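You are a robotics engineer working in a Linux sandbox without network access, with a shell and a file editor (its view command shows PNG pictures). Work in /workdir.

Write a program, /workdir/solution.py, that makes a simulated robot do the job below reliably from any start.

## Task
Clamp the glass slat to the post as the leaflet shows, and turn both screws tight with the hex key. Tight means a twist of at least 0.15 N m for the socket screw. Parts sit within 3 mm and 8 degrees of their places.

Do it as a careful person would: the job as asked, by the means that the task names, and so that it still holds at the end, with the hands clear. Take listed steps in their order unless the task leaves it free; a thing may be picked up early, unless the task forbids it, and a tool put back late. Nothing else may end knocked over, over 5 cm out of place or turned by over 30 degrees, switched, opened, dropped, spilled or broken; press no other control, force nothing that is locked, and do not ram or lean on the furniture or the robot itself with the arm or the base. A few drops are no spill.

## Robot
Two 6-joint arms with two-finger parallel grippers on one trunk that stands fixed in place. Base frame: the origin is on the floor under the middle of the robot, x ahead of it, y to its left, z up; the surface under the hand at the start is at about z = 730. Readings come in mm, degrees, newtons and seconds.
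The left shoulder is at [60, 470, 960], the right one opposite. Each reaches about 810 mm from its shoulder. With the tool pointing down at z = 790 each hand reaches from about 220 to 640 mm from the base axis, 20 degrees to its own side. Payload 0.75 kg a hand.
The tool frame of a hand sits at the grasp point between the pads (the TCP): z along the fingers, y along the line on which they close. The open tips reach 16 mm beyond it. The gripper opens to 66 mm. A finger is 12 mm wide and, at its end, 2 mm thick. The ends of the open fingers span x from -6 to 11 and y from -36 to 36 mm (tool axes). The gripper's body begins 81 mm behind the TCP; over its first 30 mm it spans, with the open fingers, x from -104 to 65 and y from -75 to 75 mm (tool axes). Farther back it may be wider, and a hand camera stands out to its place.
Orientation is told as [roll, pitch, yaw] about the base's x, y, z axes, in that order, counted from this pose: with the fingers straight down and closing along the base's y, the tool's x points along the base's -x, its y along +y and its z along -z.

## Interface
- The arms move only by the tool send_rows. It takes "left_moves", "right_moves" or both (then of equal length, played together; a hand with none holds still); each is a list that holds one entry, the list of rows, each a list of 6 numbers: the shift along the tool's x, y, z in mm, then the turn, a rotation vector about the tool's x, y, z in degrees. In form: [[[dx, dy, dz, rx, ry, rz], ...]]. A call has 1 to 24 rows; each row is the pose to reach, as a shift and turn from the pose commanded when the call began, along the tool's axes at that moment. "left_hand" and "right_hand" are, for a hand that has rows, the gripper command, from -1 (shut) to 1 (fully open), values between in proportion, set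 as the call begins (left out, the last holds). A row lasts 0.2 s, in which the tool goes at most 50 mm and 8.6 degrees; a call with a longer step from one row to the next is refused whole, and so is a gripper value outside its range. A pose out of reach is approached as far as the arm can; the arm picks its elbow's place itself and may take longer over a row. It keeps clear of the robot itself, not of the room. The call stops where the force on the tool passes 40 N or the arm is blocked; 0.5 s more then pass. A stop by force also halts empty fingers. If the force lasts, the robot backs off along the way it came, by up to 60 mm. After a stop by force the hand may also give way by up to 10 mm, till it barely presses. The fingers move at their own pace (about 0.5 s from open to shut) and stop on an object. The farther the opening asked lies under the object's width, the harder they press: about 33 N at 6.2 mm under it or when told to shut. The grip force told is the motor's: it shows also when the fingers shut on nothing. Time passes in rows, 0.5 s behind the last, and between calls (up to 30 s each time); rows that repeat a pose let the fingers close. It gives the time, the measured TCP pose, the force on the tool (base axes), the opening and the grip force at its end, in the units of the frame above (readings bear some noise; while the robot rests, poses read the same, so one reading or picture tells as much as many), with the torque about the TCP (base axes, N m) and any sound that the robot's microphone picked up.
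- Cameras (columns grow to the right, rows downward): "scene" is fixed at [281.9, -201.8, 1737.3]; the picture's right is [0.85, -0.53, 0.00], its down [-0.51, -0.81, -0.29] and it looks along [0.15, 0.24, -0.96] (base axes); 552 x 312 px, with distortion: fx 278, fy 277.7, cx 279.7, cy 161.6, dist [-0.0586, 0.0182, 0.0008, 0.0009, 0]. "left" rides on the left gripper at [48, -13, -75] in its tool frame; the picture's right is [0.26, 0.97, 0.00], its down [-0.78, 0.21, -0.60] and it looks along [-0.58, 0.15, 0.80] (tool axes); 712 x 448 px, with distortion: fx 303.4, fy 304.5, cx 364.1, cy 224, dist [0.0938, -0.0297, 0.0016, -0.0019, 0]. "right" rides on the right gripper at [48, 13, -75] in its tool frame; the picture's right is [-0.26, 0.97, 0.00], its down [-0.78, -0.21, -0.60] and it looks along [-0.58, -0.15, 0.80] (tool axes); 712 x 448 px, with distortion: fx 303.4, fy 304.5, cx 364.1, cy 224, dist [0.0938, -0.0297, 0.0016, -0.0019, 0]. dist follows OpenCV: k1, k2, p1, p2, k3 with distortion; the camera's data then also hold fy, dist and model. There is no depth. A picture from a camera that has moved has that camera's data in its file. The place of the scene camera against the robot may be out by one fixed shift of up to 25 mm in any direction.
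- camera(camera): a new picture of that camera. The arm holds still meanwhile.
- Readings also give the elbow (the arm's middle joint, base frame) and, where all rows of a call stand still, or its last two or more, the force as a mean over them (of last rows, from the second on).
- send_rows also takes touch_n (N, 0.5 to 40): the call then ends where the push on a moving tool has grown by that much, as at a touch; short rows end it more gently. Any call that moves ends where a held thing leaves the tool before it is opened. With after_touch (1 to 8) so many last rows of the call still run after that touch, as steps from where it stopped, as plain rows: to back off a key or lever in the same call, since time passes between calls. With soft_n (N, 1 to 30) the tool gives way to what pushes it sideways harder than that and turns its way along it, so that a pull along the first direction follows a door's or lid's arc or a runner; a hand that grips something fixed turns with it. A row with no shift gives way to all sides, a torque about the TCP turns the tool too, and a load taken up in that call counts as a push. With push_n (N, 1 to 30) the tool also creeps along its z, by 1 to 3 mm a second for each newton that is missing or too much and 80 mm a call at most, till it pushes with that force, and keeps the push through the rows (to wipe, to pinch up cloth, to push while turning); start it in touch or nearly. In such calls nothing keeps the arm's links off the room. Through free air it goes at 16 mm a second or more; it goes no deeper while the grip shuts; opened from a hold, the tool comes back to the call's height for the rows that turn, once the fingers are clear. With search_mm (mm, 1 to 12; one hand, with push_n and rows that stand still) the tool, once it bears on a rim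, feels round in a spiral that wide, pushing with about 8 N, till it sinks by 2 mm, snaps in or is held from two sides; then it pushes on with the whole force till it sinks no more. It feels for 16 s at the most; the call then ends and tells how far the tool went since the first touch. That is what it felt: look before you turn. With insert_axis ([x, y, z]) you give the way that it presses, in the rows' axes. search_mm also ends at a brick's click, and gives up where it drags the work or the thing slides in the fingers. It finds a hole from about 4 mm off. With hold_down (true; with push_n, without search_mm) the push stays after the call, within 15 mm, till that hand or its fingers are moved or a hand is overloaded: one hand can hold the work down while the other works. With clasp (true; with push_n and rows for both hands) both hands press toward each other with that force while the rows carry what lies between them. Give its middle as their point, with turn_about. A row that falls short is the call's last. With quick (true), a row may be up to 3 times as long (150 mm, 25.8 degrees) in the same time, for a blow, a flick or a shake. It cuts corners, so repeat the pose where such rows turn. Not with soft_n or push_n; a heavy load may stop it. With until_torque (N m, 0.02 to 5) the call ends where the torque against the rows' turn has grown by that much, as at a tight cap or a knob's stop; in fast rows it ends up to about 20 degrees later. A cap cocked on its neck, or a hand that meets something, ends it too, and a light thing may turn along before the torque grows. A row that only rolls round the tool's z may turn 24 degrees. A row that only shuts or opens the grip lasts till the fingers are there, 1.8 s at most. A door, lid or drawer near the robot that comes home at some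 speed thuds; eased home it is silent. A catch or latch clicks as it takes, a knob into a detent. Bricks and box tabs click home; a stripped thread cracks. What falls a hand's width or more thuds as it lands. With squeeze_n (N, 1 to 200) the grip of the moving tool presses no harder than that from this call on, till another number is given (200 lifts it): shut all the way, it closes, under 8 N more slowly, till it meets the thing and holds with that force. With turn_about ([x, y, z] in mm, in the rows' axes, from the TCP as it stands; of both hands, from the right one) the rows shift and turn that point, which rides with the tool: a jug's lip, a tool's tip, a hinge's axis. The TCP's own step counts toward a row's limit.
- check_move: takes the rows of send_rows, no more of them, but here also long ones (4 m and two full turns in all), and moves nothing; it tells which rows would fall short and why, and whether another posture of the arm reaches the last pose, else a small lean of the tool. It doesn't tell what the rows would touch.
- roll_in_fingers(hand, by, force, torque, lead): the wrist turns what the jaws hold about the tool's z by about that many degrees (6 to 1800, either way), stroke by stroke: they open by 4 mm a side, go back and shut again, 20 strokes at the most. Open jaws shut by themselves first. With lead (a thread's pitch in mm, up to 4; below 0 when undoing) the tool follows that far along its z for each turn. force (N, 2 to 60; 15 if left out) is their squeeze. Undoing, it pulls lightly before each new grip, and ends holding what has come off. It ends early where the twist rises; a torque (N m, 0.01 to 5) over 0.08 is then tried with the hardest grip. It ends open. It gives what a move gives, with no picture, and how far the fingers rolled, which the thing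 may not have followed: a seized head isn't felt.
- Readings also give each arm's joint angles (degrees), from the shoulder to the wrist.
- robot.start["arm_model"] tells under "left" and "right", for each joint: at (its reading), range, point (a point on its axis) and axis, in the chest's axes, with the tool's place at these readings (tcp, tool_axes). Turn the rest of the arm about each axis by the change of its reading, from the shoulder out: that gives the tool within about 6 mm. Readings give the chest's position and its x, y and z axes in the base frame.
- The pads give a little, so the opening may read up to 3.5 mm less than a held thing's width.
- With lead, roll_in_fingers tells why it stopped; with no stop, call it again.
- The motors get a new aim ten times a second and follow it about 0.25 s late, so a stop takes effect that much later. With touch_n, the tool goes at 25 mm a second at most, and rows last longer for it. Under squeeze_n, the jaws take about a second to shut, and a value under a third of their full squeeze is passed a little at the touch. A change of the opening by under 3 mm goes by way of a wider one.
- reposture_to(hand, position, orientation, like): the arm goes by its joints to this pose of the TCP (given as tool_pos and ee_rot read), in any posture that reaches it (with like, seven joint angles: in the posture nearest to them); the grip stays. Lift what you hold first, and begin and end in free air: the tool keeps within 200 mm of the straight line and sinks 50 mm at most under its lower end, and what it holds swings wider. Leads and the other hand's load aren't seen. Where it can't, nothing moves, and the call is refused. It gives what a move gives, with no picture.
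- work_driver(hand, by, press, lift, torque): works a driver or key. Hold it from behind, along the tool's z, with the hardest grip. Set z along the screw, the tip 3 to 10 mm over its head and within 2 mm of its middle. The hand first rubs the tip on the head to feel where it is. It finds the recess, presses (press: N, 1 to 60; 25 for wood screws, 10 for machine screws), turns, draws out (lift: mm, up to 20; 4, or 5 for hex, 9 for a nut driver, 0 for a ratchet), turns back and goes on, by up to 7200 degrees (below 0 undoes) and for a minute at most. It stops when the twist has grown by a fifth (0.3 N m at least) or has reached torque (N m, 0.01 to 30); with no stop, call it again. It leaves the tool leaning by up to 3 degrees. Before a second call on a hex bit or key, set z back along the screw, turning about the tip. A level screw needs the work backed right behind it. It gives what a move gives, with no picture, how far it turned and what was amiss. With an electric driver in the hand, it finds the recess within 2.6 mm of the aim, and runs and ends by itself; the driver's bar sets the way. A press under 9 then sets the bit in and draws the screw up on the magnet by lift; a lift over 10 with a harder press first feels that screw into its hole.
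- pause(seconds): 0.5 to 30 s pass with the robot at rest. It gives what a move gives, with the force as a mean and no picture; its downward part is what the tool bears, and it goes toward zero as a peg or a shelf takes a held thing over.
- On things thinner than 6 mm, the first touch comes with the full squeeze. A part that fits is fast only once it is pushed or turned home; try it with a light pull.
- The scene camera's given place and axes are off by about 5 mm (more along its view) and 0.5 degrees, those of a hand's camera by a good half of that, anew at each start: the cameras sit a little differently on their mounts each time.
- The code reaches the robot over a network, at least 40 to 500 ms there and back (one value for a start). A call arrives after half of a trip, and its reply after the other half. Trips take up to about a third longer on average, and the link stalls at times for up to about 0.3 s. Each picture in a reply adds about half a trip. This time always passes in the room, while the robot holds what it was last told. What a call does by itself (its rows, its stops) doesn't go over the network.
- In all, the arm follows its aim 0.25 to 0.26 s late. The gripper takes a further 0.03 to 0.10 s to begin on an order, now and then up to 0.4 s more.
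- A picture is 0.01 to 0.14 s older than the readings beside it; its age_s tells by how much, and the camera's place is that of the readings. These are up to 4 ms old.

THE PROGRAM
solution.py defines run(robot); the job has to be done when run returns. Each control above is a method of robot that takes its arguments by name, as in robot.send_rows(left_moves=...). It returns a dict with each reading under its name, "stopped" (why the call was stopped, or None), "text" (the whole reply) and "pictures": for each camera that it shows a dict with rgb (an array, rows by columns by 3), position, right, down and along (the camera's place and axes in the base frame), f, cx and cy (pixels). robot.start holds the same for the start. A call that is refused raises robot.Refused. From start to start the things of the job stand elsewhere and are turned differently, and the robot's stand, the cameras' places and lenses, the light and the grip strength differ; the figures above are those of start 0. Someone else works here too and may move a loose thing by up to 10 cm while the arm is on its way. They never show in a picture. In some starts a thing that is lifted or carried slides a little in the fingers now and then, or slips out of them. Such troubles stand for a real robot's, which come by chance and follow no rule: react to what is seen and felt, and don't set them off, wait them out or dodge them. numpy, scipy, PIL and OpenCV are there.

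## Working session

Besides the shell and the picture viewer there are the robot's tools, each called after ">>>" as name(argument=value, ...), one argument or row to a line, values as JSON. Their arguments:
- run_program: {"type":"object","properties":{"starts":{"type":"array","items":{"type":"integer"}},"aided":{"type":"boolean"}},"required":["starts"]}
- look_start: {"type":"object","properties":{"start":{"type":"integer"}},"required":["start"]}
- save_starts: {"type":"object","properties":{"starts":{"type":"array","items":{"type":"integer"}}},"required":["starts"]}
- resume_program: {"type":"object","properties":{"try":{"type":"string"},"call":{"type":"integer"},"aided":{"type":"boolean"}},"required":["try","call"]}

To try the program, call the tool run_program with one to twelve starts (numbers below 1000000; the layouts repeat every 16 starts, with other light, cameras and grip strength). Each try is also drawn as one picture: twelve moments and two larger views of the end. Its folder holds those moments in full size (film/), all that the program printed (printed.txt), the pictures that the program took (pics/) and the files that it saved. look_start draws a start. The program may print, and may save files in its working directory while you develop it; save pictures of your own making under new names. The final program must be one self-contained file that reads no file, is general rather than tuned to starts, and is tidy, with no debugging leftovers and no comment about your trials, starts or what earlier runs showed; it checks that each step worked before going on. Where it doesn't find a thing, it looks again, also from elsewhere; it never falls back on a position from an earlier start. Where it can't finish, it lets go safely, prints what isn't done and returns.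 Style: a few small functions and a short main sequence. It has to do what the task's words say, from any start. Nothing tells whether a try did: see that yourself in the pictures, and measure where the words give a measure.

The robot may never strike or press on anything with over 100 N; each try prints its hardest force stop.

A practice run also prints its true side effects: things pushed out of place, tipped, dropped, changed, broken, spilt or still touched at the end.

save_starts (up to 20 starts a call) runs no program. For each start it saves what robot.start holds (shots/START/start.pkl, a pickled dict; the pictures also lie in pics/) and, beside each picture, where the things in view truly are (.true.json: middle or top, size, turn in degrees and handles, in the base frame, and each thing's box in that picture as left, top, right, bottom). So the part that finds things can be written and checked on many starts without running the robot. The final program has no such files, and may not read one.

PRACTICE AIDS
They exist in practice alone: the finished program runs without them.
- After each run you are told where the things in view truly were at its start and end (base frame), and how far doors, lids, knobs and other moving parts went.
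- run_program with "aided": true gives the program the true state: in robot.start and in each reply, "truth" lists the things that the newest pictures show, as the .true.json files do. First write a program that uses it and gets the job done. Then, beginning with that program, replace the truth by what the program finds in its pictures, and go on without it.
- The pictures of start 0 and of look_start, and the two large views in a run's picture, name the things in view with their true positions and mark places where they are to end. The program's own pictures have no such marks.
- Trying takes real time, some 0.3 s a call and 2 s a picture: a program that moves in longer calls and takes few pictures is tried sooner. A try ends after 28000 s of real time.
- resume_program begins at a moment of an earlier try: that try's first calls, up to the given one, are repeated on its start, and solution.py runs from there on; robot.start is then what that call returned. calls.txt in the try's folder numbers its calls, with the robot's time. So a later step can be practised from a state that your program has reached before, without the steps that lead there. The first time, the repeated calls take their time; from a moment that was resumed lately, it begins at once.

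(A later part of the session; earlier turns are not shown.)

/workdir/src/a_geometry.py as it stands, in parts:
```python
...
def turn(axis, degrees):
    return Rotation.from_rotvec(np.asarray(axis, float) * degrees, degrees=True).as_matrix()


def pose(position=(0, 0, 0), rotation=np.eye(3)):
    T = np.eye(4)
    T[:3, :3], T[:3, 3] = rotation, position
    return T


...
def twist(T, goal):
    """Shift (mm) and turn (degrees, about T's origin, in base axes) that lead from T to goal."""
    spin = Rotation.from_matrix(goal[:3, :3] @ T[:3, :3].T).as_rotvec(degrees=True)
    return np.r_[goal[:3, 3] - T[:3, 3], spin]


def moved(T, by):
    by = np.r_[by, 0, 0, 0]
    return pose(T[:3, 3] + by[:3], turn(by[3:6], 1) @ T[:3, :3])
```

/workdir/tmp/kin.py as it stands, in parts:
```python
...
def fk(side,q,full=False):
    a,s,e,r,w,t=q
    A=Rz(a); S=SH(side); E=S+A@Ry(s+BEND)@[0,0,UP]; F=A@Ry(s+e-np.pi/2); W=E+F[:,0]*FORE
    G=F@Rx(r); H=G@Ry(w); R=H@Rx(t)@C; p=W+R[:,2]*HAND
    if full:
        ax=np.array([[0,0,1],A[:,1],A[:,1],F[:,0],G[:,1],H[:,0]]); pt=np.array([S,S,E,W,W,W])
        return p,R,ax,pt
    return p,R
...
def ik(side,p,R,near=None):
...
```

```bash
cd /workdir; cat tmp/kin.py tmp/arm1.py tmp/logrobot.py tmp/dev.py tmp/caljig.py
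```

```text
import numpy as np
from scipy.spatial.transform import Rotation as Rot
R0=np.diag([-1.,1,-1]); C=np.array([[0,0,1.],[0,1,0],[-1,0,0]])
UP,FORE,HAND,BEND=305.85,300.0,199.7,np.radians(11.227)
def rot(rpy): return Rot.from_euler('xyz',rpy,degrees=True).as_matrix()@R0
def rpy_of(R): return Rot.from_matrix(R@R0).as_euler('xyz',degrees=True)
def Rx(a): c,s=np.cos(a),np.sin(a); return np.array([[1,0,0],[0,c,-s],[0,s,c]])
def Ry(a): c,s=np.cos(a),np.sin(a); return np.array([[c,0,s],[0,1,0],[-s,0,c]])
def Rz(a): c,s=np.cos(a),np.sin(a); return np.array([[c,-s,0],[s,c,0],[0,0,1]])
def SH(side): return np.array([60,470. if side=='left' else -470.,960])
def fk(side,q,full=False):
    a,s,e,r,w,t=q
    A=Rz(a); S=SH(side); E=S+A@Ry(s+BEND)@[0,0,UP]; F=A@Ry(s+e-np.pi/2); W=E+F[:,0]*FORE
    G=F@Rx(r); H=G@Ry(w); R=H@Rx(t)@C; p=W+R[:,2]*HAND
    if full:
        ax=np.array([[0,0,1],A[:,1],A[:,1],F[:,0],G[:,1],H[:,0]]); pt=np.array([S,S,E,W,W,W])
        return p,R,ax,pt
    return p,R
def jac(side,q):
    p,R,ax,pt=fk(side,q,True)
    return np.vstack([np.cross(ax,p-pt).T,ax.T])
def ik(side,p,R,near=None):
    d=np.array(p)-R[:,2]*HAND-SH(side); L=np.linalg.norm(d); a=np.arctan2(d[1],d[0])
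    if L>UP+FORE: return None
    s=np.arctan2(np.hypot(d[0],d[1]),d[2])-np.arccos((UP**2+L*L-FORE**2)/(2*UP*L))-BEND
    e=np.arccos((L*L-UP**2-FORE**2)/(2*UP*FORE))+BEND
    M=(Rz(a)@Ry(s+e-np.pi/2)).T@R@C.T
    r,w,t=Rot.from_matrix(M).as_euler('XYX')
    q=np.array([a,s,e,r,w,t])
    if near is not None and near[4]<0: q[3:]=(r+2*np.pi)%(2*np.pi)-np.pi,-w,(t+2*np.pi)%(2*np.pi)-np.pi
    return q
def reach(side,p,R): return np.linalg.norm(np.array(p,float)-HAND*R[:,2]-SH(side))
import sys; sys.path.insert(0,'/workdir/tmp')
from kin import *
from logrobot import Log
class Arm:
    def __init__(s,robot,side):
        s.r=robot; s.side=side; st=robot.start
        s.p=np.array(st[side+'_tool_pos']); s.R=rot([0,0,0]); s.q=ik(side,s.p,s.R)
    def goq(s,q,n=None,hold=0,grip=None):
        p,R=fk(s.side,q)
        if n is None: n=int(max(1,np.ceil(np.abs(q-s.q)@[600,600,500,200,200,0]/40),np.ceil(np.abs(q-s.q).sum()/np.radians(8))))
        if n>22: s.goq((q+s.q)/2,grip=grip); return s.goq(q,hold=hold)
        rows=[]
        for i in range(n+hold):
            a,b=fk(s.side,s.q+(q-s.q)*min(1,(i+1)/n))
            rows.append([*(s.R.T@(a-s.p)),*Rot.from_matrix(s.R.T@b).as_rotvec(degrees=True)])
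        s.r.note=(s.side,q.copy())
        kw={s.side+'_moves':[rows]}
        if grip is not None: kw[s.side+'_hand']=grip
        o=s.r.send_rows(**kw); s.p,s.R,s.q=p,R,q.copy()
        if o['stopped'] or 'reach' in o['text']: print(o['text'])
        return o
import pickle
class Log:
    def __init__(s,robot): s._r=robot; s.start=robot.start; s.Refused=robot.Refused; s.log=[('start',{},robot.start,None)]; s.note=None
    def __getattr__(s,name):
        f=getattr(s._r,name)
        def call(**k):
            o=f(**k); s.log.append((name,k,o,s.note)); return o
        return call
    def dump(s): pickle.dump(s.log,open('log.pkl','wb'))
import sys,pickle,glob,json
sys.path.insert(0,'/workdir/src')
from b_vision import *
np.set_printoptions(suppress=True,precision=2,linewidth=200)
def draw(v,items,scale=1,crop=None,gamma=0.7):
    im=(255*(v.rgb/255.)**gamma).astype(np.uint8)
    x0,y0=0,0
    if crop: x0,y0=crop[:2]; im=im[crop[1]:crop[3],crop[0]:crop[2]]
    im=cv2.resize(im,None,fx=scale,fy=scale,interpolation=cv2.INTER_CUBIC)
    cols=[(0,255,0),(0,255,255),(255,0,255),(255,255,0),(0,128,255)]
    for j,it in enumerate(items):
        _,px,n,w=v.edges_of(*it)
        for p in px: cv2.circle(im,tuple(np.int32(((p-[x0,y0]+.5)*scale-.5)*16)),10 if scale<3 else 16,cols[j%5],-1,cv2.LINE_AA,4)
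    return im
def save(ims,cols=2,name='/workdir/tmp/a.png'):
    h=max(i.shape[0] for i in ims); w=max(i.shape[1] for i in ims)
    W=np.zeros((h*((len(ims)+cols-1)//cols),w*cols,3),np.uint8)
    for k,i in enumerate(ims): W[k//cols*h:k//cols*h+i.shape[0],k%cols*w:k%cols*w+i.shape[1]]=i
    cv2.imwrite(name,W[...,::-1])
def toolpose(st,s): return pose(st[s+'_tool_pos'],Rotation.from_euler('xyz',st[s+'_ee_rot'],degrees=True).as_matrix()@np.diag([-1.,1,-1]))
def logpics(path):
    log=pickle.load(open(path,'rb')); out=[]
    if isinstance(log[0],dict): return [(L['side'],L['state'],L['pic'],L['truth']) for L in log]
    st=log[0][2]
    for n,k,o,note in log:
        if n=='camera': out.append((k['camera'],st,o['pictures'][k['camera']],o.get('truth')))
        elif 'left_tool_pos' in o: st=o
    return out
MOUNT={s:pose((48,sg*13,-75),Rotation.from_euler('ZXZ',[-90+sg*14.84,36.62,180],degrees=True).as_matrix()) for s,sg in (('left',-1),('right',1))}
def finger_shape(w):
    S=Shape()
    for sg in (-1,1):
        y=sg*w/2
        S.line((8.5,y,15.2),(-1.2,y,15.2),X,X,count=8,weight=2)
        S.line((-1.2,y,15.2),(-19.2,y+sg*4.96,-35),X,X,count=25)
        S.line((8.5,y+sg*2.3,15.2),(16.1,y+sg*18.1,-22),X,X,count=25)
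    return S
def mount(st,side):
    v=View(st['pictures'][side],MOUNT[side]); S=finger_shape(st[side+'_width'])
    T,q=v.fit(S,np.eye(4),spread(3,3,3,.3,.3,.3),start=v.sweep(S,np.eye(4),reach=26))
    return inv(T)@MOUNT[side]
def handview(p,st,side,M):
    v=View(p,M); w=st[side+'_width']
    for sg in (-1,1):
        for part in ([(8.5,0,15.2),(8.5,2.3,15.2),(-1.2,0,15.2),(-1.2,2.3,15.2),(-19.2,5,-35),(-27,7,-57),(20,25,-40),(20,7,-40),(10,8,-57)],
                     [(22,6,-42),(22,27,-42),(25,6,-50),(25,27,-50),(25,6,-58),(25,27,-58),(20,6,-64),(20,27,-64),(20,7,-38),(20,27,-38),(0,8,-60)]):
            c=carry(inv(M),(np.array(part)+[0,w/2,0])*[1,sg,1]); r=c[:,:2]/c[:,2:]
            px=r*(1+np.minimum((r**2).sum(1,keepdims=True),1)*0.07)*v.focal+v.centre
            cv2.fillConvexPoly(v.free,cv2.convexHull(np.int32(px.round())),0)
    v.free=cv2.erode(v.free,np.ones((7,7),np.uint8))
    v.camera=toolpose(st,side)@M
    return v
def topview(v,T,z,xr,yr,res):
    xs=np.arange(xr[1],xr[0],-res); ys=np.arange(yr[1],yr[0],-res)
    G=np.stack(np.broadcast_arrays(xs[:,None],ys[None],z),-1)
    return v.sample(v.rgb,v.project(carry(T,G))).astype(np.uint8)
def runviews(run,start):
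    path=glob.glob(f'/workdir/runs/{run:03d}_start{start}/log.pkl')[0]
    st0=pickle.load(open(f'/workdir/shots/{start}/start.pkl','rb')); M={s:mount(st0,s) for s in ('left','right')}
    out=[]
    for side,st,p,tr in logpics(path):
        v=handview(p,st,side,M[side]); v.side=side; v.st=st; v.M=M[side]; v.truth=tr; out.append(v)
    return out
def calib(build,th,items,reaches=(5,4,3,2,2,2),sig=3.0,verbose=True):
    """items: list of [view,guess,spread,T,others]; th: dict name->value (names starting with _ are fixed)"""
    names=[k for k in th if k[0]!='_']; th={k:v+1.37e-2*(k[0]!='_') for k,v in th.items()}; th0=dict(th)
    for reach in reaches:
        S=build(th); Sd=[build({**th,k:th[k]+1e-4}) for k in names]
        H=np.eye(len(names))/sig**2; g=np.array([th0[k]-th[k] for k in names])/sig**2; rs=[]
        for it in items:
            v,G,C,T,oth=it
            T,q=v.fit(S,G,C,oth,reaches=(reach,reach),start=T); it[3]=T
            P,px,n,w=v.edges_of(S,T,oth); keep=v.kept
            if len(P)<10: continue
            o,s=v.match(px,n,reach); A=v.slopes(P,n,T[:3,3]); eye=carry(inv(T),v.camera[:3,3])
            B=np.stack([((v.project(carry(T,D.outline(eye)[0][keep]))-px)*n).sum(1)/1e-4 for D in Sd],1)
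            W=w*s/(1+(o/(0.35*reach))**2)**2; pr=np.linalg.inv(C+1e-6*np.eye(6))
            AA=np.linalg.inv(A.T@(W[:,None]*A)+pr); AB=A.T@(W[:,None]*B)
            H+=B.T@(W[:,None]*B)-AB.T@AA@AB; g+=B.T@(W*o)-AB.T@AA@(A.T@(W*o)+pr@twist(T,G)); rs.append(abs(o[s>0.5]))
        d=np.linalg.solve(H,g)
        for k,x in zip(names,d): th[k]+=x
    if verbose: print({k:round(float(v),2) for k,v in th.items()},'median',np.median(np.concatenate(rs)).round(3),'sd',np.sqrt(np.diag(np.linalg.inv(H))))
    return th
from dev import *
def build(t):
    S=Shape(6).box((-85,-145,0),(85,145,t['h']),t['r']); S.spacing=4
    for sg in (-1,1):
        def bx(x0,x1,y0,y1,z,r): S.box((x0,min(sg*y0,sg*y1),t['h']-r),(x1,max(sg*y0,sg*y1),z),r)
        bx(t['rx0'],t['rx1'],t['ry0'],t['ry1'],t['rz'],t['rr'])
        bx(t['n0'],t['n1'],t['ly0'],t['ly1'],t['lz'],t['lr']); bx(t['f0'],t['f1'],t['ly0'],t['ly1'],t['lz'],t['lr'])
        bx(t['e0'],t['e1'],t['ey0'],t['ey1'],t['lz'],t['lr'])
    return S
th=dict(h=16,r=2,rx0=-57,rx1=-43,ry0=48,ry1=77,rz=34,rr=0.5,n0=11,n1=26,f0=66,f1=81,ly0=91,ly1=112,lz=31,lr=3,e0=31,e1=61,ey0=116,ey1=132)
items=[]
for s,J in ((0,flat(533,10,742)),(3,flat(583,10,742)),(15,flat(533,-140,742))):
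    V=runviews(7,s); S=build(th)
    for v in V:
        C=swing(J,v.camera[:3,3],8,3); T,q=v.fit(S,J,C,start=v.sweep(S,J,reach=45),reaches=(16,12,8,6,4,3,2,2)); v.s=s
        if q>0.4: items.append([v,J,C,T,()])
        else: print('bad',s,q)
th=calib(build,th,items)
S=build(th)
out=[]
for v,J,C,T,_ in items:
    tool=J@inv(T)@v.camera@inv(v.M); out.append((v.s,v.side,toolpose(v.st,v.side),tool,v.fit(S,J,C,start=T,reaches=(2,))[1]))
    print(v.s,v.side,twist(out[-1][2],tool).round(1),round(out[-1][4],2))
pickle.dump(out,open('armerr.pkl','wb'))
save([draw(items[i][0],[(S,items[i][3])],2,(150,0,600,240)) for i in (1,11,21,40)])
```

View /workdir/start0/pics/000_scene.png

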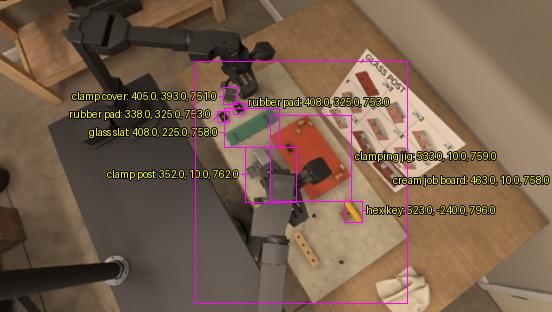

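```bash
cd /workdir; ls runs/005_start0/pics | head -50; cat shots/0/pics/000_scene.true.json 2>/dev/null | head -c 5000; ls shots/0 shots/0/pics; cat tmp/sheet.py
```

```text
000_left.json
000_left.png
000_right.json
000_right.png
000_scene.json
000_scene.png
004_right.json
004_right.png
009_right.json
009_right.png
014_right.json
014_right.png
019_right.json
019_right.png
023_right.json
023_right.png
028_right.json
028_right.png
033_right.json
033_right.png
038_right.json
038_right.png
042_right.json
042_right.png
047_left.json
047_left.png
051_left.json
051_left.png
056_left.json
056_left.png
060_left.json
060_left.png
065_left.json
065_left.png
070_left.json
070_left.png
075_left.json
075_left.png
080_left.json
080_left.png
085_left.json
085_left.png
090_left.json
090_left.png
094_left.json
094_left.png
099_left.json
099_left.png
{"time_s": 0.0, "things": [{"name": "clamp post", "centre": [352.0, 10.0, 762.0], "size": [230.0, 98.0, 40.0], "yaw": -90.0, "tilt": 0, "foot_top_z": [742.0, 782.0], "box": [245, 147, 296, 202]}, {"name": "glass slat", "centre": [408.0, 225.0, 758.0], "size": [210.0, 58.0, 8.0], "yaw": 0.0, "tilt": 0, "foot_top_z": [754.0, 762.0], "box": [224, 108, 279, 147]}, {"name": "safety pin", "centre": [373.0, -194.0, 754.0], "size": [8.0, 8.0, 25.0], "yaw": 137.0, "tilt": 0, "foot_top_z": [742.0, 767.0]}, {"name": "rubber pad", "centre": [338.0, 325.0, 753.0], "size": [40.0, 30.0, 6.0], "yaw": -90.0, "tilt": 0, "foot_top_z": [750.0, 756.0], "box": [217, 111, 229, 122]}, {"name": "clamp cover", "centre": [495.0, 374.0, 751.0], "size": [44.0, 57.0, 20.0], "yaw": 139.0, "tilt": 7, "foot_top_z": [738.0, 765.0]}, {"name": "safety pin", "centre": [298.0, -214.0, 754.0], "size": [8.0, 8.0, 25.0], "yaw": 16.0, "tilt": 0, "foot_top_z": [742.0, 767.0]}, {"name":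 "rubber pad", "centre": [408.0, 325.0, 753.0], "size": [40.0, 30.0, 6.0], "yaw": -90.0, "tilt": 0, "foot_top_z": [750.0, 756.0], "box": [233, 102, 244, 114]}, {"name": "clamp cover", "centre": [405.0, 393.0, 751.0], "size": [44.0, 57.0, 20.0], "yaw": -45.0, "tilt": 7, "foot_top_z": [738.0, 765.0], "box": [223, 87, 237, 104]}, {"name": "socket screw", "centre": [412.0, -358.0, 759.0], "size": [13.0, 13.0, 34.0], "yaw": 58.0, "tilt": 0, "foot_top_z": [742.0, 776.0]}, {"name": "socket screw", "centre": [420.0, -183.0, 759.0], "size": [13.0, 13.0, 34.0], "yaw": -8.0, "tilt": 0, "foot_top_z": [742.0, 776.0]}, {"name": "hex key", "centre": [523.0, -240.0, 796.0], "size": [76.0, 18.0, 108.0], "yaw": -90.0, "tilt": 0, "foot_top_z": [742.0, 850.0], "box": [344, 201, 362, 222]}, {"name": "cream job board", "centre": [463.0, 10.0, 758.0], "size": [860.0, 400.0, 57.0], "yaw": -90.0, "tilt": 0, "foot_top_z": [730.0, 787.0], "box": [195, 61, 407, 303]}, {"name": "clamping jig", "centre": [533.0, 10.0, 759.0], "size": [290.0, 170.0, 34.0], "yaw": -90.0, "tilt": 0, "foot_top_z": [742.0, 776.0], "box": [270, 115, 351, 201]}]}shots/0:
pics
start.pkl

shots/0/pics:
000_left.json
000_left.png
000_left.true.json
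000_right.json
000_right.png
000_right.true.json
000_scene.json
000_scene.png
000_scene.true.json
import sys,glob
from PIL import Image, ImageDraw
def sheet(files,out,cols=2,scale=1.0,rot=True):
    ims=[Image.open(f).convert('RGB') for f in files]
    w,h=int(712*scale),int(448*scale)
    W=Image.new('RGB',(w*cols,h*((len(ims)+cols-1)//cols)))
    for i,(im,f) in enumerate(zip(ims,files)):
        if rot and 'scene' not in f: im=im.rotate(180)
        im=im.resize((w,h),Image.LANCZOS); ImageDraw.Draw(im).text((4,4),f.split('/')[-1],fill=(0,255,255))
        W.paste(im,(i%cols*w,i//cols*h))
    W.save(out)
if __name__=='__main__':
    run=glob.glob('/workdir/runs/%03d_*'%int(sys.argv[1]))[0]
    f=[g for g in sorted(glob.glob(run+'/pics/*.png')) if '/000_' not in g]
    a,b=int(sys.argv[2]),int(sys.argv[3])
    sheet(f[a:b],'/workdir/tmp/a.png' if len(sys.argv)<7 else sys.argv[6],int(sys.argv[4]) if len(sys.argv)>4 else 2,float(sys.argv[5]) if len(sys.argv)>5 else 1)
    print(len(f))
```

```bash
cd /workdir; python3 tmp/sheet.py 5 0 9 3 0.75 tmp/a.png; python3 tmp/sheet.py 5 9 21 3 0.75 tmp/b.png
```

```text
21
21
```

View /workdir/tmp/a.png

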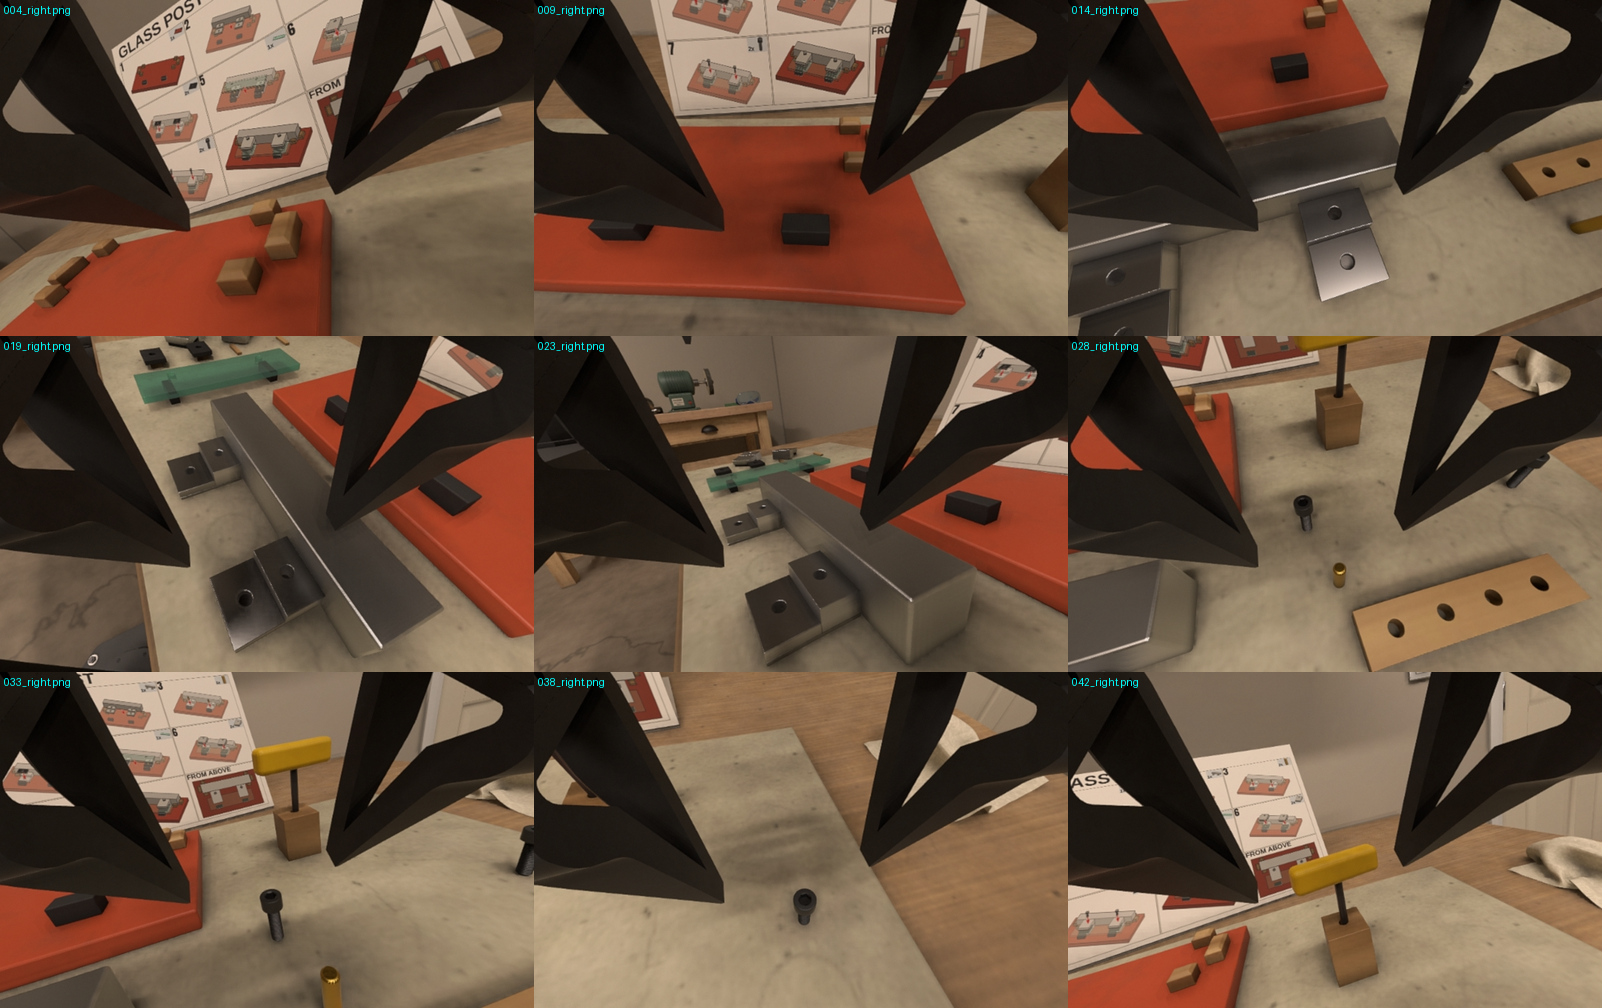

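View /workdir/tmp/b.png

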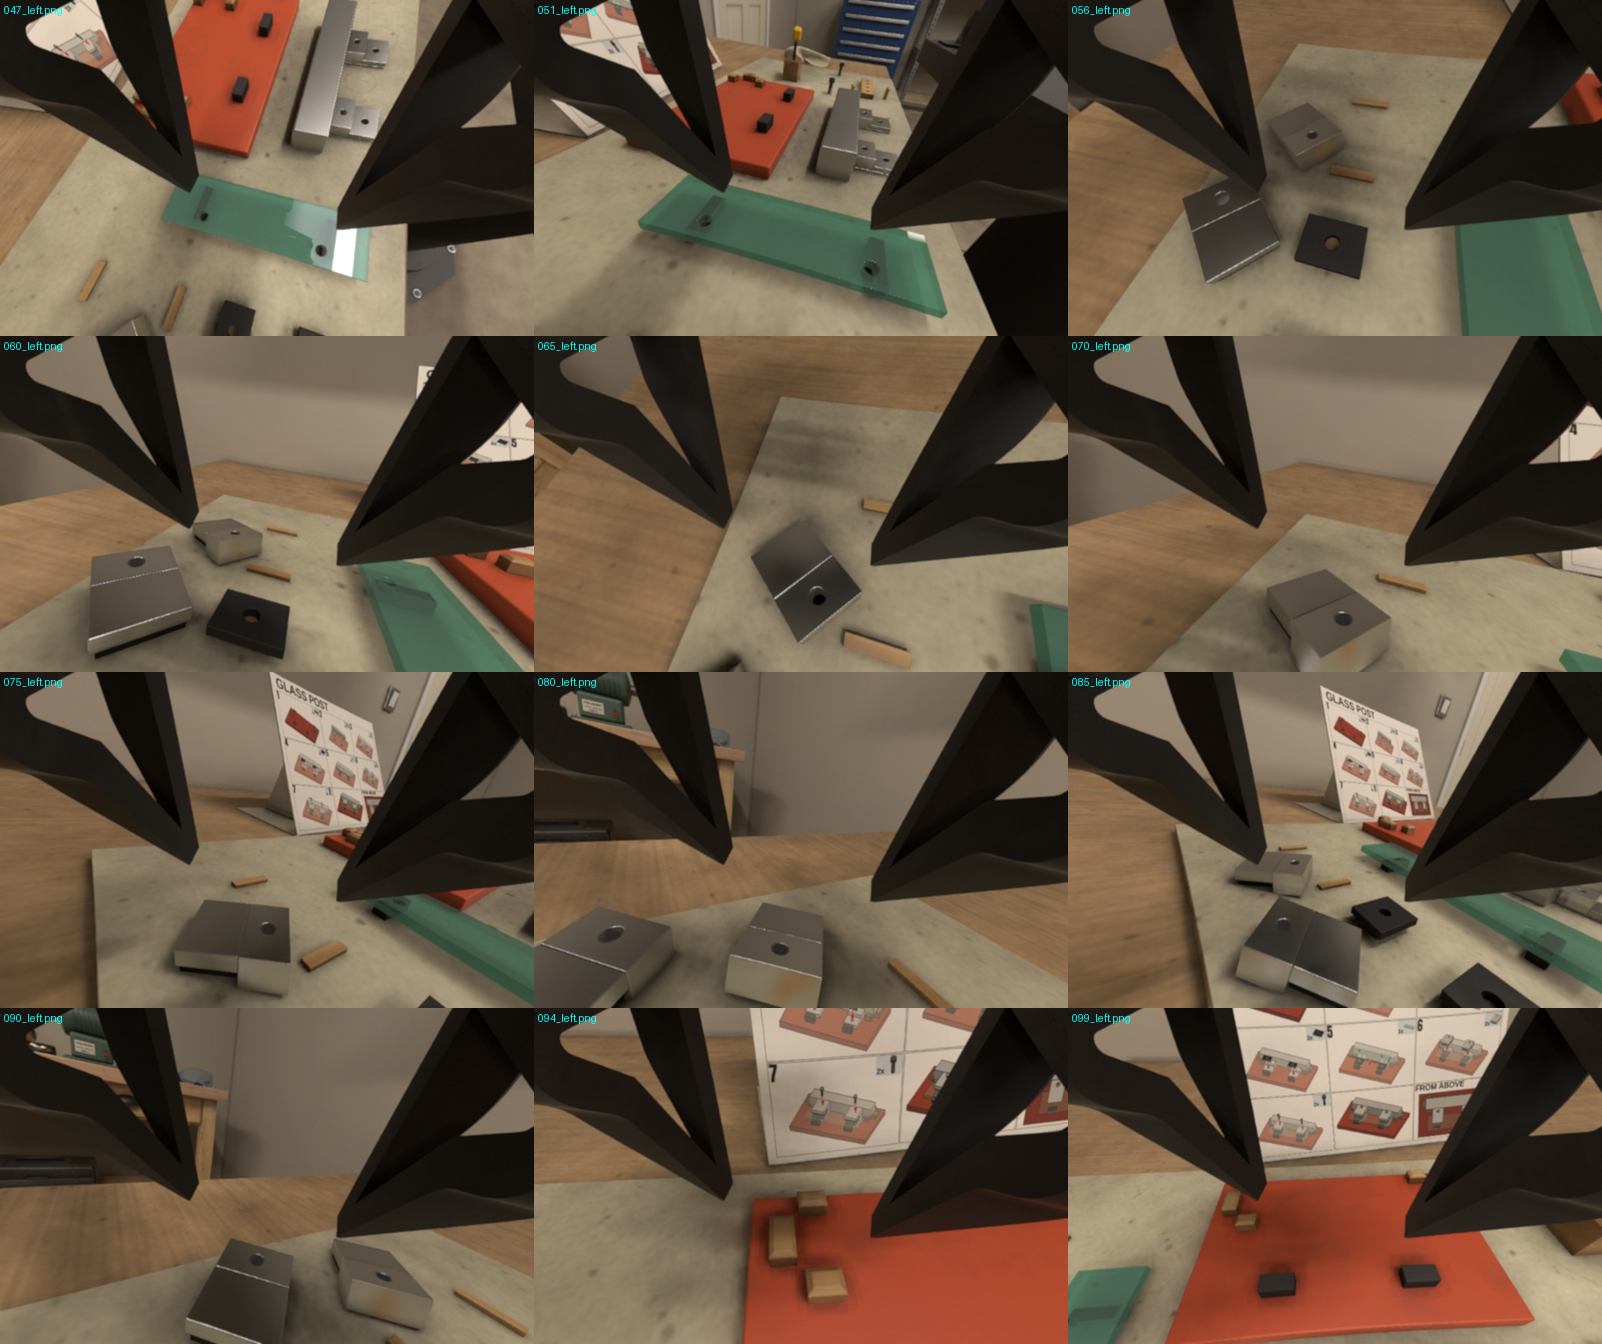

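```bash
cd /workdir/tmp; cat > an3.py <<'E'
from dev import *
import kin
D=pickle.load(open('armerr.pkl','rb'))
for s,side,A,B,q in D:
    j=np.degrees(kin.ik(side,A[:3,3],A[:3,:3])); k=kin.ik(side,B[:3,3],B[:3,:3])
    print(s,side[0],round(q,2),j.round(0),twist(A,B).round(1),None if k is None else (np.degrees(k)-j).round(1))
E
python3 an3.py; cat ../runs/007_start0/../../solution.py | head -60
```

```text
0 r 0.85 [ 51.  32.  85. -24.  49.  56.] [-1.9  4.   0.8  1.4 -0.6 -0.8] [ 0.4 -0.3  0.6 -0.4 -1.2  2. ]
0 r 0.85 [ 48.  35.  65.  -5.  68. -17.] [-1.1  3.3  0.1  1.  -0.8 -1.2] [ 0.4 -0.5  1.  -0.4 -1.6  1.9]
0 r 0.82 [ 44.  30.  84. -14.  47.  12.] [-1.3  3.8  0.9  1.2 -0.7 -0.8] [ 0.4 -0.4  0.7 -0.5 -1.5  2. ]
0 r 0.86 [ 45.  53.  45.  -4.  64. -29.] [-0.8  2.7  0.3  1.2 -0.7 -1.1] [ 0.2 -0.8  1.8 -0.1 -2.2  1.6]
0 r 0.86 [40. 45. 58.  8. 73. 18.] [-0.1  2.4 -0.9  0.5 -0.9 -1.4] [ 0.3 -0.6  1.3 -0.3 -1.9  1.5]
0 r 0.79 [ 38.  42.  66.   0.  62. -25.] [-0.4  2.7 -0.1  0.8 -0.9 -1.3] [ 0.3 -0.5  1.1 -0.2 -1.8  1.8]
0 r 0.89 [ 58.  52.  42. -18.  82.  54.] [-1.   3.7 -0.7  1.2 -0.9 -0.9] [ 0.4 -0.5  1.2 -0.3 -1.7  1.9]
0 r 0.81 [42. 35. 81. -3. 39. 32.] [-0.9  2.9  1.2  1.2 -0.7 -1. ] [ 0.4 -0.4  0.9 -0.5 -1.8  1.9]
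0 r 0.87 [47. 28. 82. -1. 52. 46.] [-0.8  3.2  0.6  1.  -0.7 -1.3] [ 0.5 -0.4  0.8 -0.6 -1.6  2.1]
0 r 0.86 [ 46.  34.  69. -10.  65.  12.] [-1.   3.4  0.3  1.  -0.9 -1.1] [ 0.4 -0.4  0.9 -0.4 -1.5  2. ]
0 r 0.87 [ 50.  53.  40. -14.  86.  78.] [-0.6  2.9 -0.6  1.  -1.2 -0.9] [ 0.3 -0.9  1.9 -0.4 -2.2  1.9]
0 r 0.82 [ 42.  27.  88.  12.  46. -24.] [-0.4  2.3  0.6  0.8 -0.6 -1.4] [ 0.4 -0.4  0.8 -0.2 -1.6  1.7]
0 r 0.79 [ 49.  38.  82. -10.  42.  27.] [-1.1  3.6  0.8  1.3 -0.5 -1. ] [ 0.3 -0.3  0.7 -0.4 -1.5  1.8]
0 r 0.57 [49. 39. 83. -9. 43. 28.] [ 0.   1.9  2.2  3.3  2.1 -1.1] [-1.2 -0.5  0.6  5.4 -1.3 -3. ]
0 r 0.82 [ 49.  38.  81. -12.  40.  26.] [-1.6  3.3  0.5  1.2 -0.5 -1. ] [ 0.4 -0.3  0.7 -0.5 -1.4  2. ]
0 r 0.83 [ 48.  37.  80. -12.  40.  25.] [-1.8  3.5  0.9  1.3 -0.5 -0.9] [ 0.4 -0.3  0.8 -0.6 -1.5  2. ]
0 r 0.84 [ 48.  37.  79. -12.  39.  24.] [-1.5  3.6  1.   1.3 -0.6 -0.9] [ 0.4 -0.3  0.7 -0.7 -1.4  2.2]
0 r 0.84 [ 47.  35.  78. -14.  39.  24.] [-1.6  3.3  1.3  1.4 -0.5 -0.8] [ 0.3 -0.4  0.8 -0.5 -1.6  1.9]
0 r 0.84 [ 48.  36.  80. -12.  40.  25.] [-1.1  3.4  1.4  1.3 -0.6 -0.9] [ 0.4 -0.4  0.8 -0.7 -1.6  2.1]
0 r 0.8 [ 49.  38.  81. -10.  42.  26.] [-1.3  3.5  0.6  1.2 -0.6 -1. ] [ 0.4 -0.3  0.7 -0.5 -1.6  2. ]
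0 r 0.79 [ 49.  38.  82. -10.  42.  27.] [-1.3  3.5  0.7  1.2 -0.6 -1. ] [ 0.4 -0.3  0.7 -0.4 -1.5  1.9]
0 l 0.73 [-32.  52.  44. -18.  77.  35.] [ 0.4  2.8 -3.2  2.3  1.2  0.8] [-0.2  2.  -3.6  1.7  3.4 -2.3]
0 l 0.8 [-48.  46.  60.  16.  66. -30.] [ 3.3  4.  -0.7  1.8 -0.1  1.3] [-0.   1.2 -2.1  1.3  2.5 -1. ]
0 l 0.8 [-35.  36.  79. -19.  51.  16.] [-0.4  2.5 -3.   2.   1.5  0.2] [-0.1  1.1 -1.9  1.7  2.8 -1.9]
0 l 0.79 [-51.  44.  61.  20.  77. -67.] [ 3.7  4.7  1.2  1.8 -0.9  1.4] [ 0.   0.8 -1.3  1.6  1.9 -1.2]
0 l 0.77 [-35.  39.  71.  -7.  61. -62.] [ 1.3  2.8 -2.6  2.3  0.9  0.8] [-0.2  1.4 -2.3  1.8  2.8 -1.9]
0 l 0.78 [-36.  32.  82. -10.  43. -23.] [ 0.4  2.2 -4.1  1.7  1.2  0.4] [-0.1  1.1 -1.6  1.5  2.4 -1.6]
0 l 0.82 [-55.  37.  66.  12.  69. -48.] [ 3.4  4.7 -0.9  1.9 -0.3  1.4] [ 0.   0.9 -1.4  1.5  2.1 -1.2]
0 l 0.84 [-28.  29.  90. -27.  42.  18.] [-1.6  0.2 -4.1  1.4  1.7 -0.2] [-0.2  1.  -1.5  1.8  2.3 -2. ]
0 l 0.76 [-38.  40.  58.   2.  73. -16.] [ 2.   3.5 -1.8  2.1  0.6  1.2] [-0.1  1.5 -2.5  1.5  2.8 -1.4]
0 l 0.83 [-42.  44.  55.  -2.  76.  -3.] [ 1.9  3.6 -1.2  2.3  0.3  1.2] [-0.1  1.4 -2.5  1.6  2.9 -1.6]
0 l 0.8 [-24.  18. 111. -40.  30.  98.] [-2.5 -2.3 -3.6  0.6  2.1 -0.6] [-0.2  0.9 -1.3  2.   2.3 -2.3]
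0 l 0.36 [-61.  30.  86.  31.  46. -95.] [-6.6  3.9  0.9  1.4 -0.1  1.1] [-0.9 -0.4  0.4  0.9  2.1 -1.6]
3 r 0.86 [ 44.  45.  48.  -4.  75. -22.] [-2.7  5.6  1.9  2.8 -1.  -2.6] [ 0.4 -1.9  3.5  0.5 -4.1  3.4]
3 r 0.82 [ 40.  38.  70. -11.  52.   6.] [-2.3  5.2  2.7  3.1 -1.1 -2.5] [ 0.4 -1.3  2.3  0.2 -3.4  3.7]
3 r 0.8 [ 35.  50.  48.   1.  70. -29.] [-1.6  4.2  1.5  2.5 -1.2 -2.9] [ 0.2 -2.1  4.2  0.6 -4.5  3. ]
3 r 0.87 [43. 36. 70.  1. 57. 40.] [-2.4  5.3  2.8  2.6 -0.7 -3. ] [ 0.5 -1.2  2.1  0.4 -3.2  3.5]
3 r 0.86 [42. 44. 52. -9. 73.  7.] [-2.1  5.2  1.5  2.7 -1.3 -2.4] [ 0.4 -1.7  3.2  0.2 -3.8  3.5]
3 r 0.82 [ 38.  34.  76.  14.  52. -27.] [-0.7  3.7  3.2  2.2 -0.6 -3.4] [ 0.3 -1.2  2.2  0.7 -3.4  2.9]
3 r 0.84 [40. 46. 53.  1. 70. -3.] [-2.   4.9  1.8  2.5 -1.  -3. ] [ 0.3 -1.8  3.3  0.6 -4.   3.2]
3 r 0.83 [ 39.  50.  48.  -5.  61. -36.] [-2.   4.3  2.6  3.  -1.1 -2.3] [ 0.2 -2.   3.9  0.4 -4.4  3.2]
3 r 0.83 [34. 43. 66. 13. 59. 21.] [-0.5  3.4  2.1  2.  -0.9 -3.6] [ 0.3 -1.5  2.8  0.8 -3.8  2.9]
3 r 0.87 [41. 42. 62.  2. 63. 13.] [-1.6  5.1  2.5  2.4 -1.  -3. ] [ 0.4 -1.4  2.5  0.4 -3.6  3.2]
3 r 0.67 [45. 45. 69. -7. 47. 20.] [ 1.5  6.9  2.9  2.1  2.9 -3.2] [-0.4  1.4 -3.6  3.5  2.9  1.3]
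3 r 0.61 [45. 46. 70. -6. 48. 21.] [-1.3  6.4  3.4  2.4  1.1 -2.9] [ 0.  -0.1 -0.5  2.  -0.2  2.2]
3 r 0.84 [44. 44. 66. -9. 45. 17.] [-2.6  5.2  3.6  3.3 -0.6 -2.5] [ 0.4 -1.2  2.3  0.  -3.4  3.8]
3 r 0.68 [45. 45. 69. -7. 47. 20.] [ 2.   6.9  3.8  2.2  2.9 -3.3] [-0.5  1.4 -3.7  3.5  2.9  1.3]
3 l 0.85 [-56.  35.  77.  27.  48. -87.] [-1.1 -5.6 -0.1  1.5 -2.3 -1.6] [-1.2  0.7 -0.5  3.4  0.1 -0.9]
3 l 0.86 [-37.  48.  43.  -2.  84.   2.] [-0.1 -1.8 -2.3  2.4 -1.9 -0.4] [-1.2  0.3 -0.2  3.2 -0.2 -0.9]
3 l 0.82 [-35.  41.  72. -13.  47.  18.] [-1.9 -2.7 -3.1  2.2 -1.6 -1.4] [-1.1  0.3 -0.1  3.3 -0.4 -1.1]
3 l 0.84 [-36.  33.  80.   7.  50.  37.] [-0.3 -3.2 -0.8  2.2 -1.9 -1.4] [-1.2  0.2  0.   3.5 -0.3 -1.3]
3 l 0.85 [-39.  23.  99.   9.  34.  14.] [-1.7 -4.7 -0.8  1.7 -1.7 -1.8] [-1.3  0.2  0.   3.7 -0.3 -1.7]
3 l 0.81 [-51.  26.  94.  35.  39. -95.] [-1.3 -6.4  0.5  1.5 -2.1 -1.9] [-1.3  0.5 -0.2  3.6  0.1 -1.3]
3 l 0.86 [-41.  30.  81.  -3.  45.  27.] [-1.2 -3.3 -2.3  2.  -1.9 -1.3] [-1.2  0.4 -0.2  3.6 -0.2 -1.3]
3 l 0.86 [-38.  33.  74.  -4.  57.  53.] [-0.6 -2.4 -1.9  2.2 -1.9 -1.1] [-1.2  0.3 -0.2  3.4 -0.2 -1.1]
3 l 0.86 [-30.  33.  76. -11.  59.  -2.] [-1.5 -1.4 -2.8  2.4 -1.3 -1. ] [-1.2  0.1  0.   3.2 -0.2 -1.3]
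3 l 0.83 [-27.  52.  46. -23.  67.  70.] [-1.6 -2.7 -5.4  2.5 -1.3 -0.9] [-1.1  0.4 -0.4  3.  -0.2 -0.6]
3 l 0.86 [-33.  22. 102. -20.  31.   1.] [-3.1 -3.1 -2.8  2.1 -1.5 -1.9] [-1.3  0.1  0.1  3.8 -0.6 -1.6]
3 l 0.87 [-45.  48.  43.   9.  86.  18.] [ 0.7 -2.6 -0.8  2.2 -2.4 -0.4] [-1.3  0.6 -0.6  3.3 -0.  -0.9]
15 r 0.82 [ 40.  44.  57. -19.  81.   2.] [-3.1 -4.6  3.9  0.4  2.8 -3. ] [-0.9  0.8 -2.6  2.3  4.   0.4]
15 r 0.82 [ 37.  17. 112. -23.  33.  45.] [-2.4 -7.6  1.8  0.6  2.7 -3.6] [-1.1 -0.3 -0.8  3.8  3.  -0.8]
15 r 0.83 [ 35.  17.  96.  -3.  55. -31.] [-3.8 -7.3  4.5  0.5  3.4 -2.7] [-1.4 -0.2 -1.1  2.5  3.8  0.2]
15 r 0.8 [ 27.  15. 107.  -6.  35.  -8.] [-3.5 -6.3  1.9  1.1  3.1 -3. ] [-1.2 -0.2 -0.8  2.9  3.3  0. ]
15 r 0.82 [ 46.  28.  83. -18.  74.  22.] [-3.2 -5.1  4.1 -0.   2.6 -3.2] [-1.   0.3 -1.6  2.4  3.4  0.4]
15 r 0.44 [ 26.  35.  69.   7.  72. -55.] [-9.4  0.8  1.5 -1.7  0.6 -3.5] [ 1.2 -1.1  1.5 -1.7  0.4  5.1]
15 r 0.8 [ 40.  35.  68. -19.  74.  -2.] [-3.4 -7.   3.6  0.3  3.  -3.4] [-1.1  0.5 -2.   2.4  4.   0.5]
15 r 0.82 [ 30.  39.  69. -11.  70. -23.] [-3.9 -5.2  4.5  0.8  3.1 -2.8] [-1.1  0.4 -1.9  2.5  3.9  0.4]
15 r 0.82 [ 32.  34.  83.   0.  45. -44.] [-3.3 -8.7  3.1  0.8  3.5 -2.6] [-1.3 -0.3 -0.6  2.6  3.5  0.2]
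15 r 0.86 [ 47.  36.  78. -30.  61.  42.] [-1.9 -7.4  2.1  0.5  2.4 -3.5] [-1.  -0.  -1.1  2.8  2.8  0.1]
15 r 0.84 [26. 28. 88.  9. 62.  1.] [-2.  -2.1  8.1  1.1  3.4 -2.4] [-1.2  0.3 -1.9  2.4  4.2  1. ]
15 r 0.45 [ 34.  23. 110.  -3.  28.   8.] [-16.5  -6.8  -2.5   0.6   0.3  -3.2] [ 0.8 -2.1  4.4 -1.9 -2.3  5.8]
15 r 0.78 [ 35.  24. 111.  -1.  29.   9.] [-2.4 -6.8  4.   0.5  3.2 -3.1] [-1.3 -0.5 -0.7  3.2  3.7 -0.4]
15 r 0.4 [ 34.  23. 109.  -3.  27.   6.] [-5.3 -1.6  0.3 -3.   6.8 -5. ] [ 0.4  1.8 -5.2  0.2 10.9  5. ]
15 r 0.82 [ 33.  21. 108.  -5.  26.   6.] [-1.7 -7.1  3.4  1.   3.1 -3. ] [-1.3 -0.5 -0.7  3.8  3.3 -0.8]
15 r 0.83 [ 33.  21. 107.  -5.  26.   5.] [-2.6 -7.6  2.1  0.9  3.4 -3. ] [-1.2 -0.4 -0.7  3.7  3.5 -0.8]
15 r 0.86 [ 33.  19. 107.  -6.  25.   4.] [-2.8 -7.8  1.5  1.   3.4 -2.8] [-1.2 -0.5 -0.6  3.9  3.3 -0.9]
15 r 0.82 [ 33.  20. 108.  -3.  26.   6.] [-3.1 -7.6  1.6  0.7  3.5 -3. ] [-1.2 -0.4 -0.6  3.4  3.5 -0.4]
15 r 0.39 [ 34.  22. 109.  -2.  28.   7.] [-6.4 -1.4 -0.5 -3.3  6.4 -5.2] [ 0.7  1.8 -4.8 -1.  10.4  6.5]
15 r 0.78 [ 34.  23. 110.  -3.  28.   8.] [-2.5 -7.   3.3  0.6  3.4 -3. ] [-1.3 -0.5 -0.8  3.6  3.7 -0.8]
15 l 0.87 [-42.  44.  60. -16.  50.  -6.] [ 1.   1.2 -9.8  5.5 -2.  -5.7] [-0.7  2.9 -4.8  4.5  4.9  3.2]
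15 l 0.43 [-41.  31.  90. -20.  30.  63.] [  2.9   2.8 -16.5   1.5   2.4  -6.8] [ 2.   3.5 -3.7 -5.2  5.7 11.1]
15 l 0.45 [-56.  37.  75.  17.  47.  -6.] [  4.4  10.4 -24.    1.9  -3.   -4.8] [ 0.6  0.4  5.   3.9 -6.3  2.1]
15 l 0.73 [-53.  53.  36.   1.  74.  36.] [ 5.3  8.4 -5.   5.3 -1.8 -4.3] [-0.2  3.1 -5.4  3.4  5.3  4.7]
15 l 0.85 [-46.  46.  54.  -6.  66. -22.] [ 3.7  5.6 -5.9  5.2 -1.3 -5.4] [-0.5  2.9 -4.9  3.8  5.2  3.9]
import sys; sys.path.insert(0,'/workdir/tmp')
from arm1 import *
def run(robot):
    robot=Log(robot)
    J=np.array([t['centre'] for t in robot.start['truth'] if t['name']=='clamping jig'][0])
    for side,sg in (('right',-1),('left',1)):
        A=Arm(robot,side)
        A.goq(ik(side,[J[0]-60,J[1]+sg*340,900],Rz(sg*0.2)@rot([0,10,0])))
        for w in (66,54,44,30,18,13,8,0):
            A.goq(A.q,n=3,grip=w/33-1); robot.camera(camera=side)
    robot.dump()
```

```bash
cd /workdir/tmp; cat > an3.py <<'E'
from dev import *
import kin
from scipy.optimize import least_squares
D=pickle.load(open('armerr.pkl','rb'))
def model(side,q,x,mode):
    p,R=kin.fk(side,q+np.radians(x[:6])); T=pose(p,R)
    if mode>=1: T=T@pose((0,0,0),turn([x[6],x[7],0],1))
    if mode>=2: T=T@pose(x[8:11])
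    if mode>=3: T=moved(T,x[11:17])
    return T
for s in (0,3,15):
  for side in ('left','right'):
    d=[(kin.ik(side,A[:3,3],A[:3,:3]),B) for s_,sd,A,B,q in D if s_==s and sd==side and q>0.72]
    if len(d)<6: continue
    for mode,n in ((0,6),(1,8),(2,11),(3,17)):
        def f(x): return np.r_[np.concatenate([twist(model(side,q,x,mode),B)*[1,1,1,4,4,4] for q,B in d]),x*0.05]
        r=least_squares(f,np.zeros(n),loss='soft_l1'); e=np.array([twist(model(side,q,r.x,mode),B) for q,B in d])
        print(s,side,mode,r.x.round(1),'rms',e.std(0).round(2))
E
python3 an3.py
```

```text
0 left 0 [-0.1  1.  -1.5  1.6  2.2 -1.6] rms [0.86 0.9  0.55 0.11 0.11 0.2 ]
0 left 1 [-0.1  0.9 -1.4  1.7  2.1 -1.7  0.1  0.2] rms [0.79 0.88 0.54 0.13 0.12 0.19]
0 left 2 [-0.2  0.9 -1.   1.6  1.9 -1.7  0.1  0.1 -2.  -0.1 -1.3] rms [0.51 0.89 0.65 0.1  0.09 0.12]
0 left 3 [-0.5 -0.2  0.2  1.5  1.6 -2.1  0.  -0.1 -0.3 -0.1  0.2  6.6 -0.1 -1.3  0.2  0.1 -0.2] rms [0.19 0.28 0.22 0.07 0.07 0.04]
0 right 0 [ 0.3 -0.3  0.7 -0.4 -1.5  1.8] rms [0.37 0.45 0.33 0.08 0.07 0.08]
0 right 1 [ 0.3 -0.3  0.6 -0.2 -1.3  1.7  0.  -0.2] rms [0.27 0.42 0.33 0.08 0.07 0.06]
0 right 2 [ 0.3 -0.3  0.6 -0.2 -1.2  1.7  0.  -0.2  0.4  0.2  0.6] rms [0.25 0.4  0.36 0.07 0.06 0.05]
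0 right 3 [-0.1  0.2 -0.1 -0.2 -1.2  1.4 -0.1 -0.1 -0.3  0.2  0.2 -5.   0.8  0.5 -0.1 -0.   0.2] rms [0.16 0.14 0.16 0.05 0.05 0.05]
3 left 0 [-1.1  0.3 -0.1  3.2 -0.2 -0.9] rms [0.45 0.41 0.71 0.16 0.1  0.16]
3 left 1 [-1.1  0.3 -0.2  3.  -0.1 -0.8 -0.3 -0.1] rms [0.44 0.35 0.61 0.12 0.12 0.12]
3 left 2 [-1.1  0.4 -0.2  3.  -0.1 -0.8 -0.3 -0.1 -0.2  0.1 -0.3] rms [0.48 0.28 0.61 0.12 0.11 0.13]
3 left 3 [-0.5  0.5  0.   2.3 -0.2 -0.8  0.  -0.   0.2  0.3 -0.1 -1.7 -4.4  2.5  0.5 -0.9 -0.8] rms [0.19 0.24 0.23 0.06 0.08 0.09]
3 right 0 [ 0.3 -1.4  2.5  0.5 -3.5  3.2] rms [0.86 1.09 0.54 0.12 0.06 0.15]
3 right 1 [ 0.3 -1.1  2.   0.6 -2.8  3.1  0.2 -0.5] rms [0.65 0.91 0.5  0.16 0.08 0.09]
3 right 2 [ 0.1 -1.3  1.9  0.7 -2.8  3.   0.1 -0.3  1.3  1.6  1.6] rms [0.6  0.69 0.54 0.11 0.06 0.08]
3 right 3 [-0.2  0.4 -0.3  0.7 -2.4  2.8  0.1 -0.1  0.   0.1  1.3 -8.5 -1.4  3.5  0.1 -0.   0.1] rms [0.21 0.11 0.21 0.06 0.05 0.08]
15 right 0 [-1.  -0.3 -0.8  2.5  3.3  0.5] rms [1.53 1.61 0.74 0.28 0.18 0.21]
15 right 1 [-0.9 -0.5 -0.2  2.   2.3  1.  -0.5  0.7] rms [1.01 1.36 0.79 0.2  0.14 0.13]
15 right 2 [-1.1  0.4 -0.7  1.8  2.3  1.  -0.7  0.4  0.3  1.3 -5.9] rms [0.52 0.8  0.62 0.16 0.13 0.12]
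15 right 3 [-0.6 -0.1  0.4  1.9  2.   1.4 -0.3  0.3  2.   3.1 -5.1  8.4 -1.6  2.5  0.3 -0.   0.1] rms [0.33 0.31 0.47 0.1  0.09 0.1 ]
```

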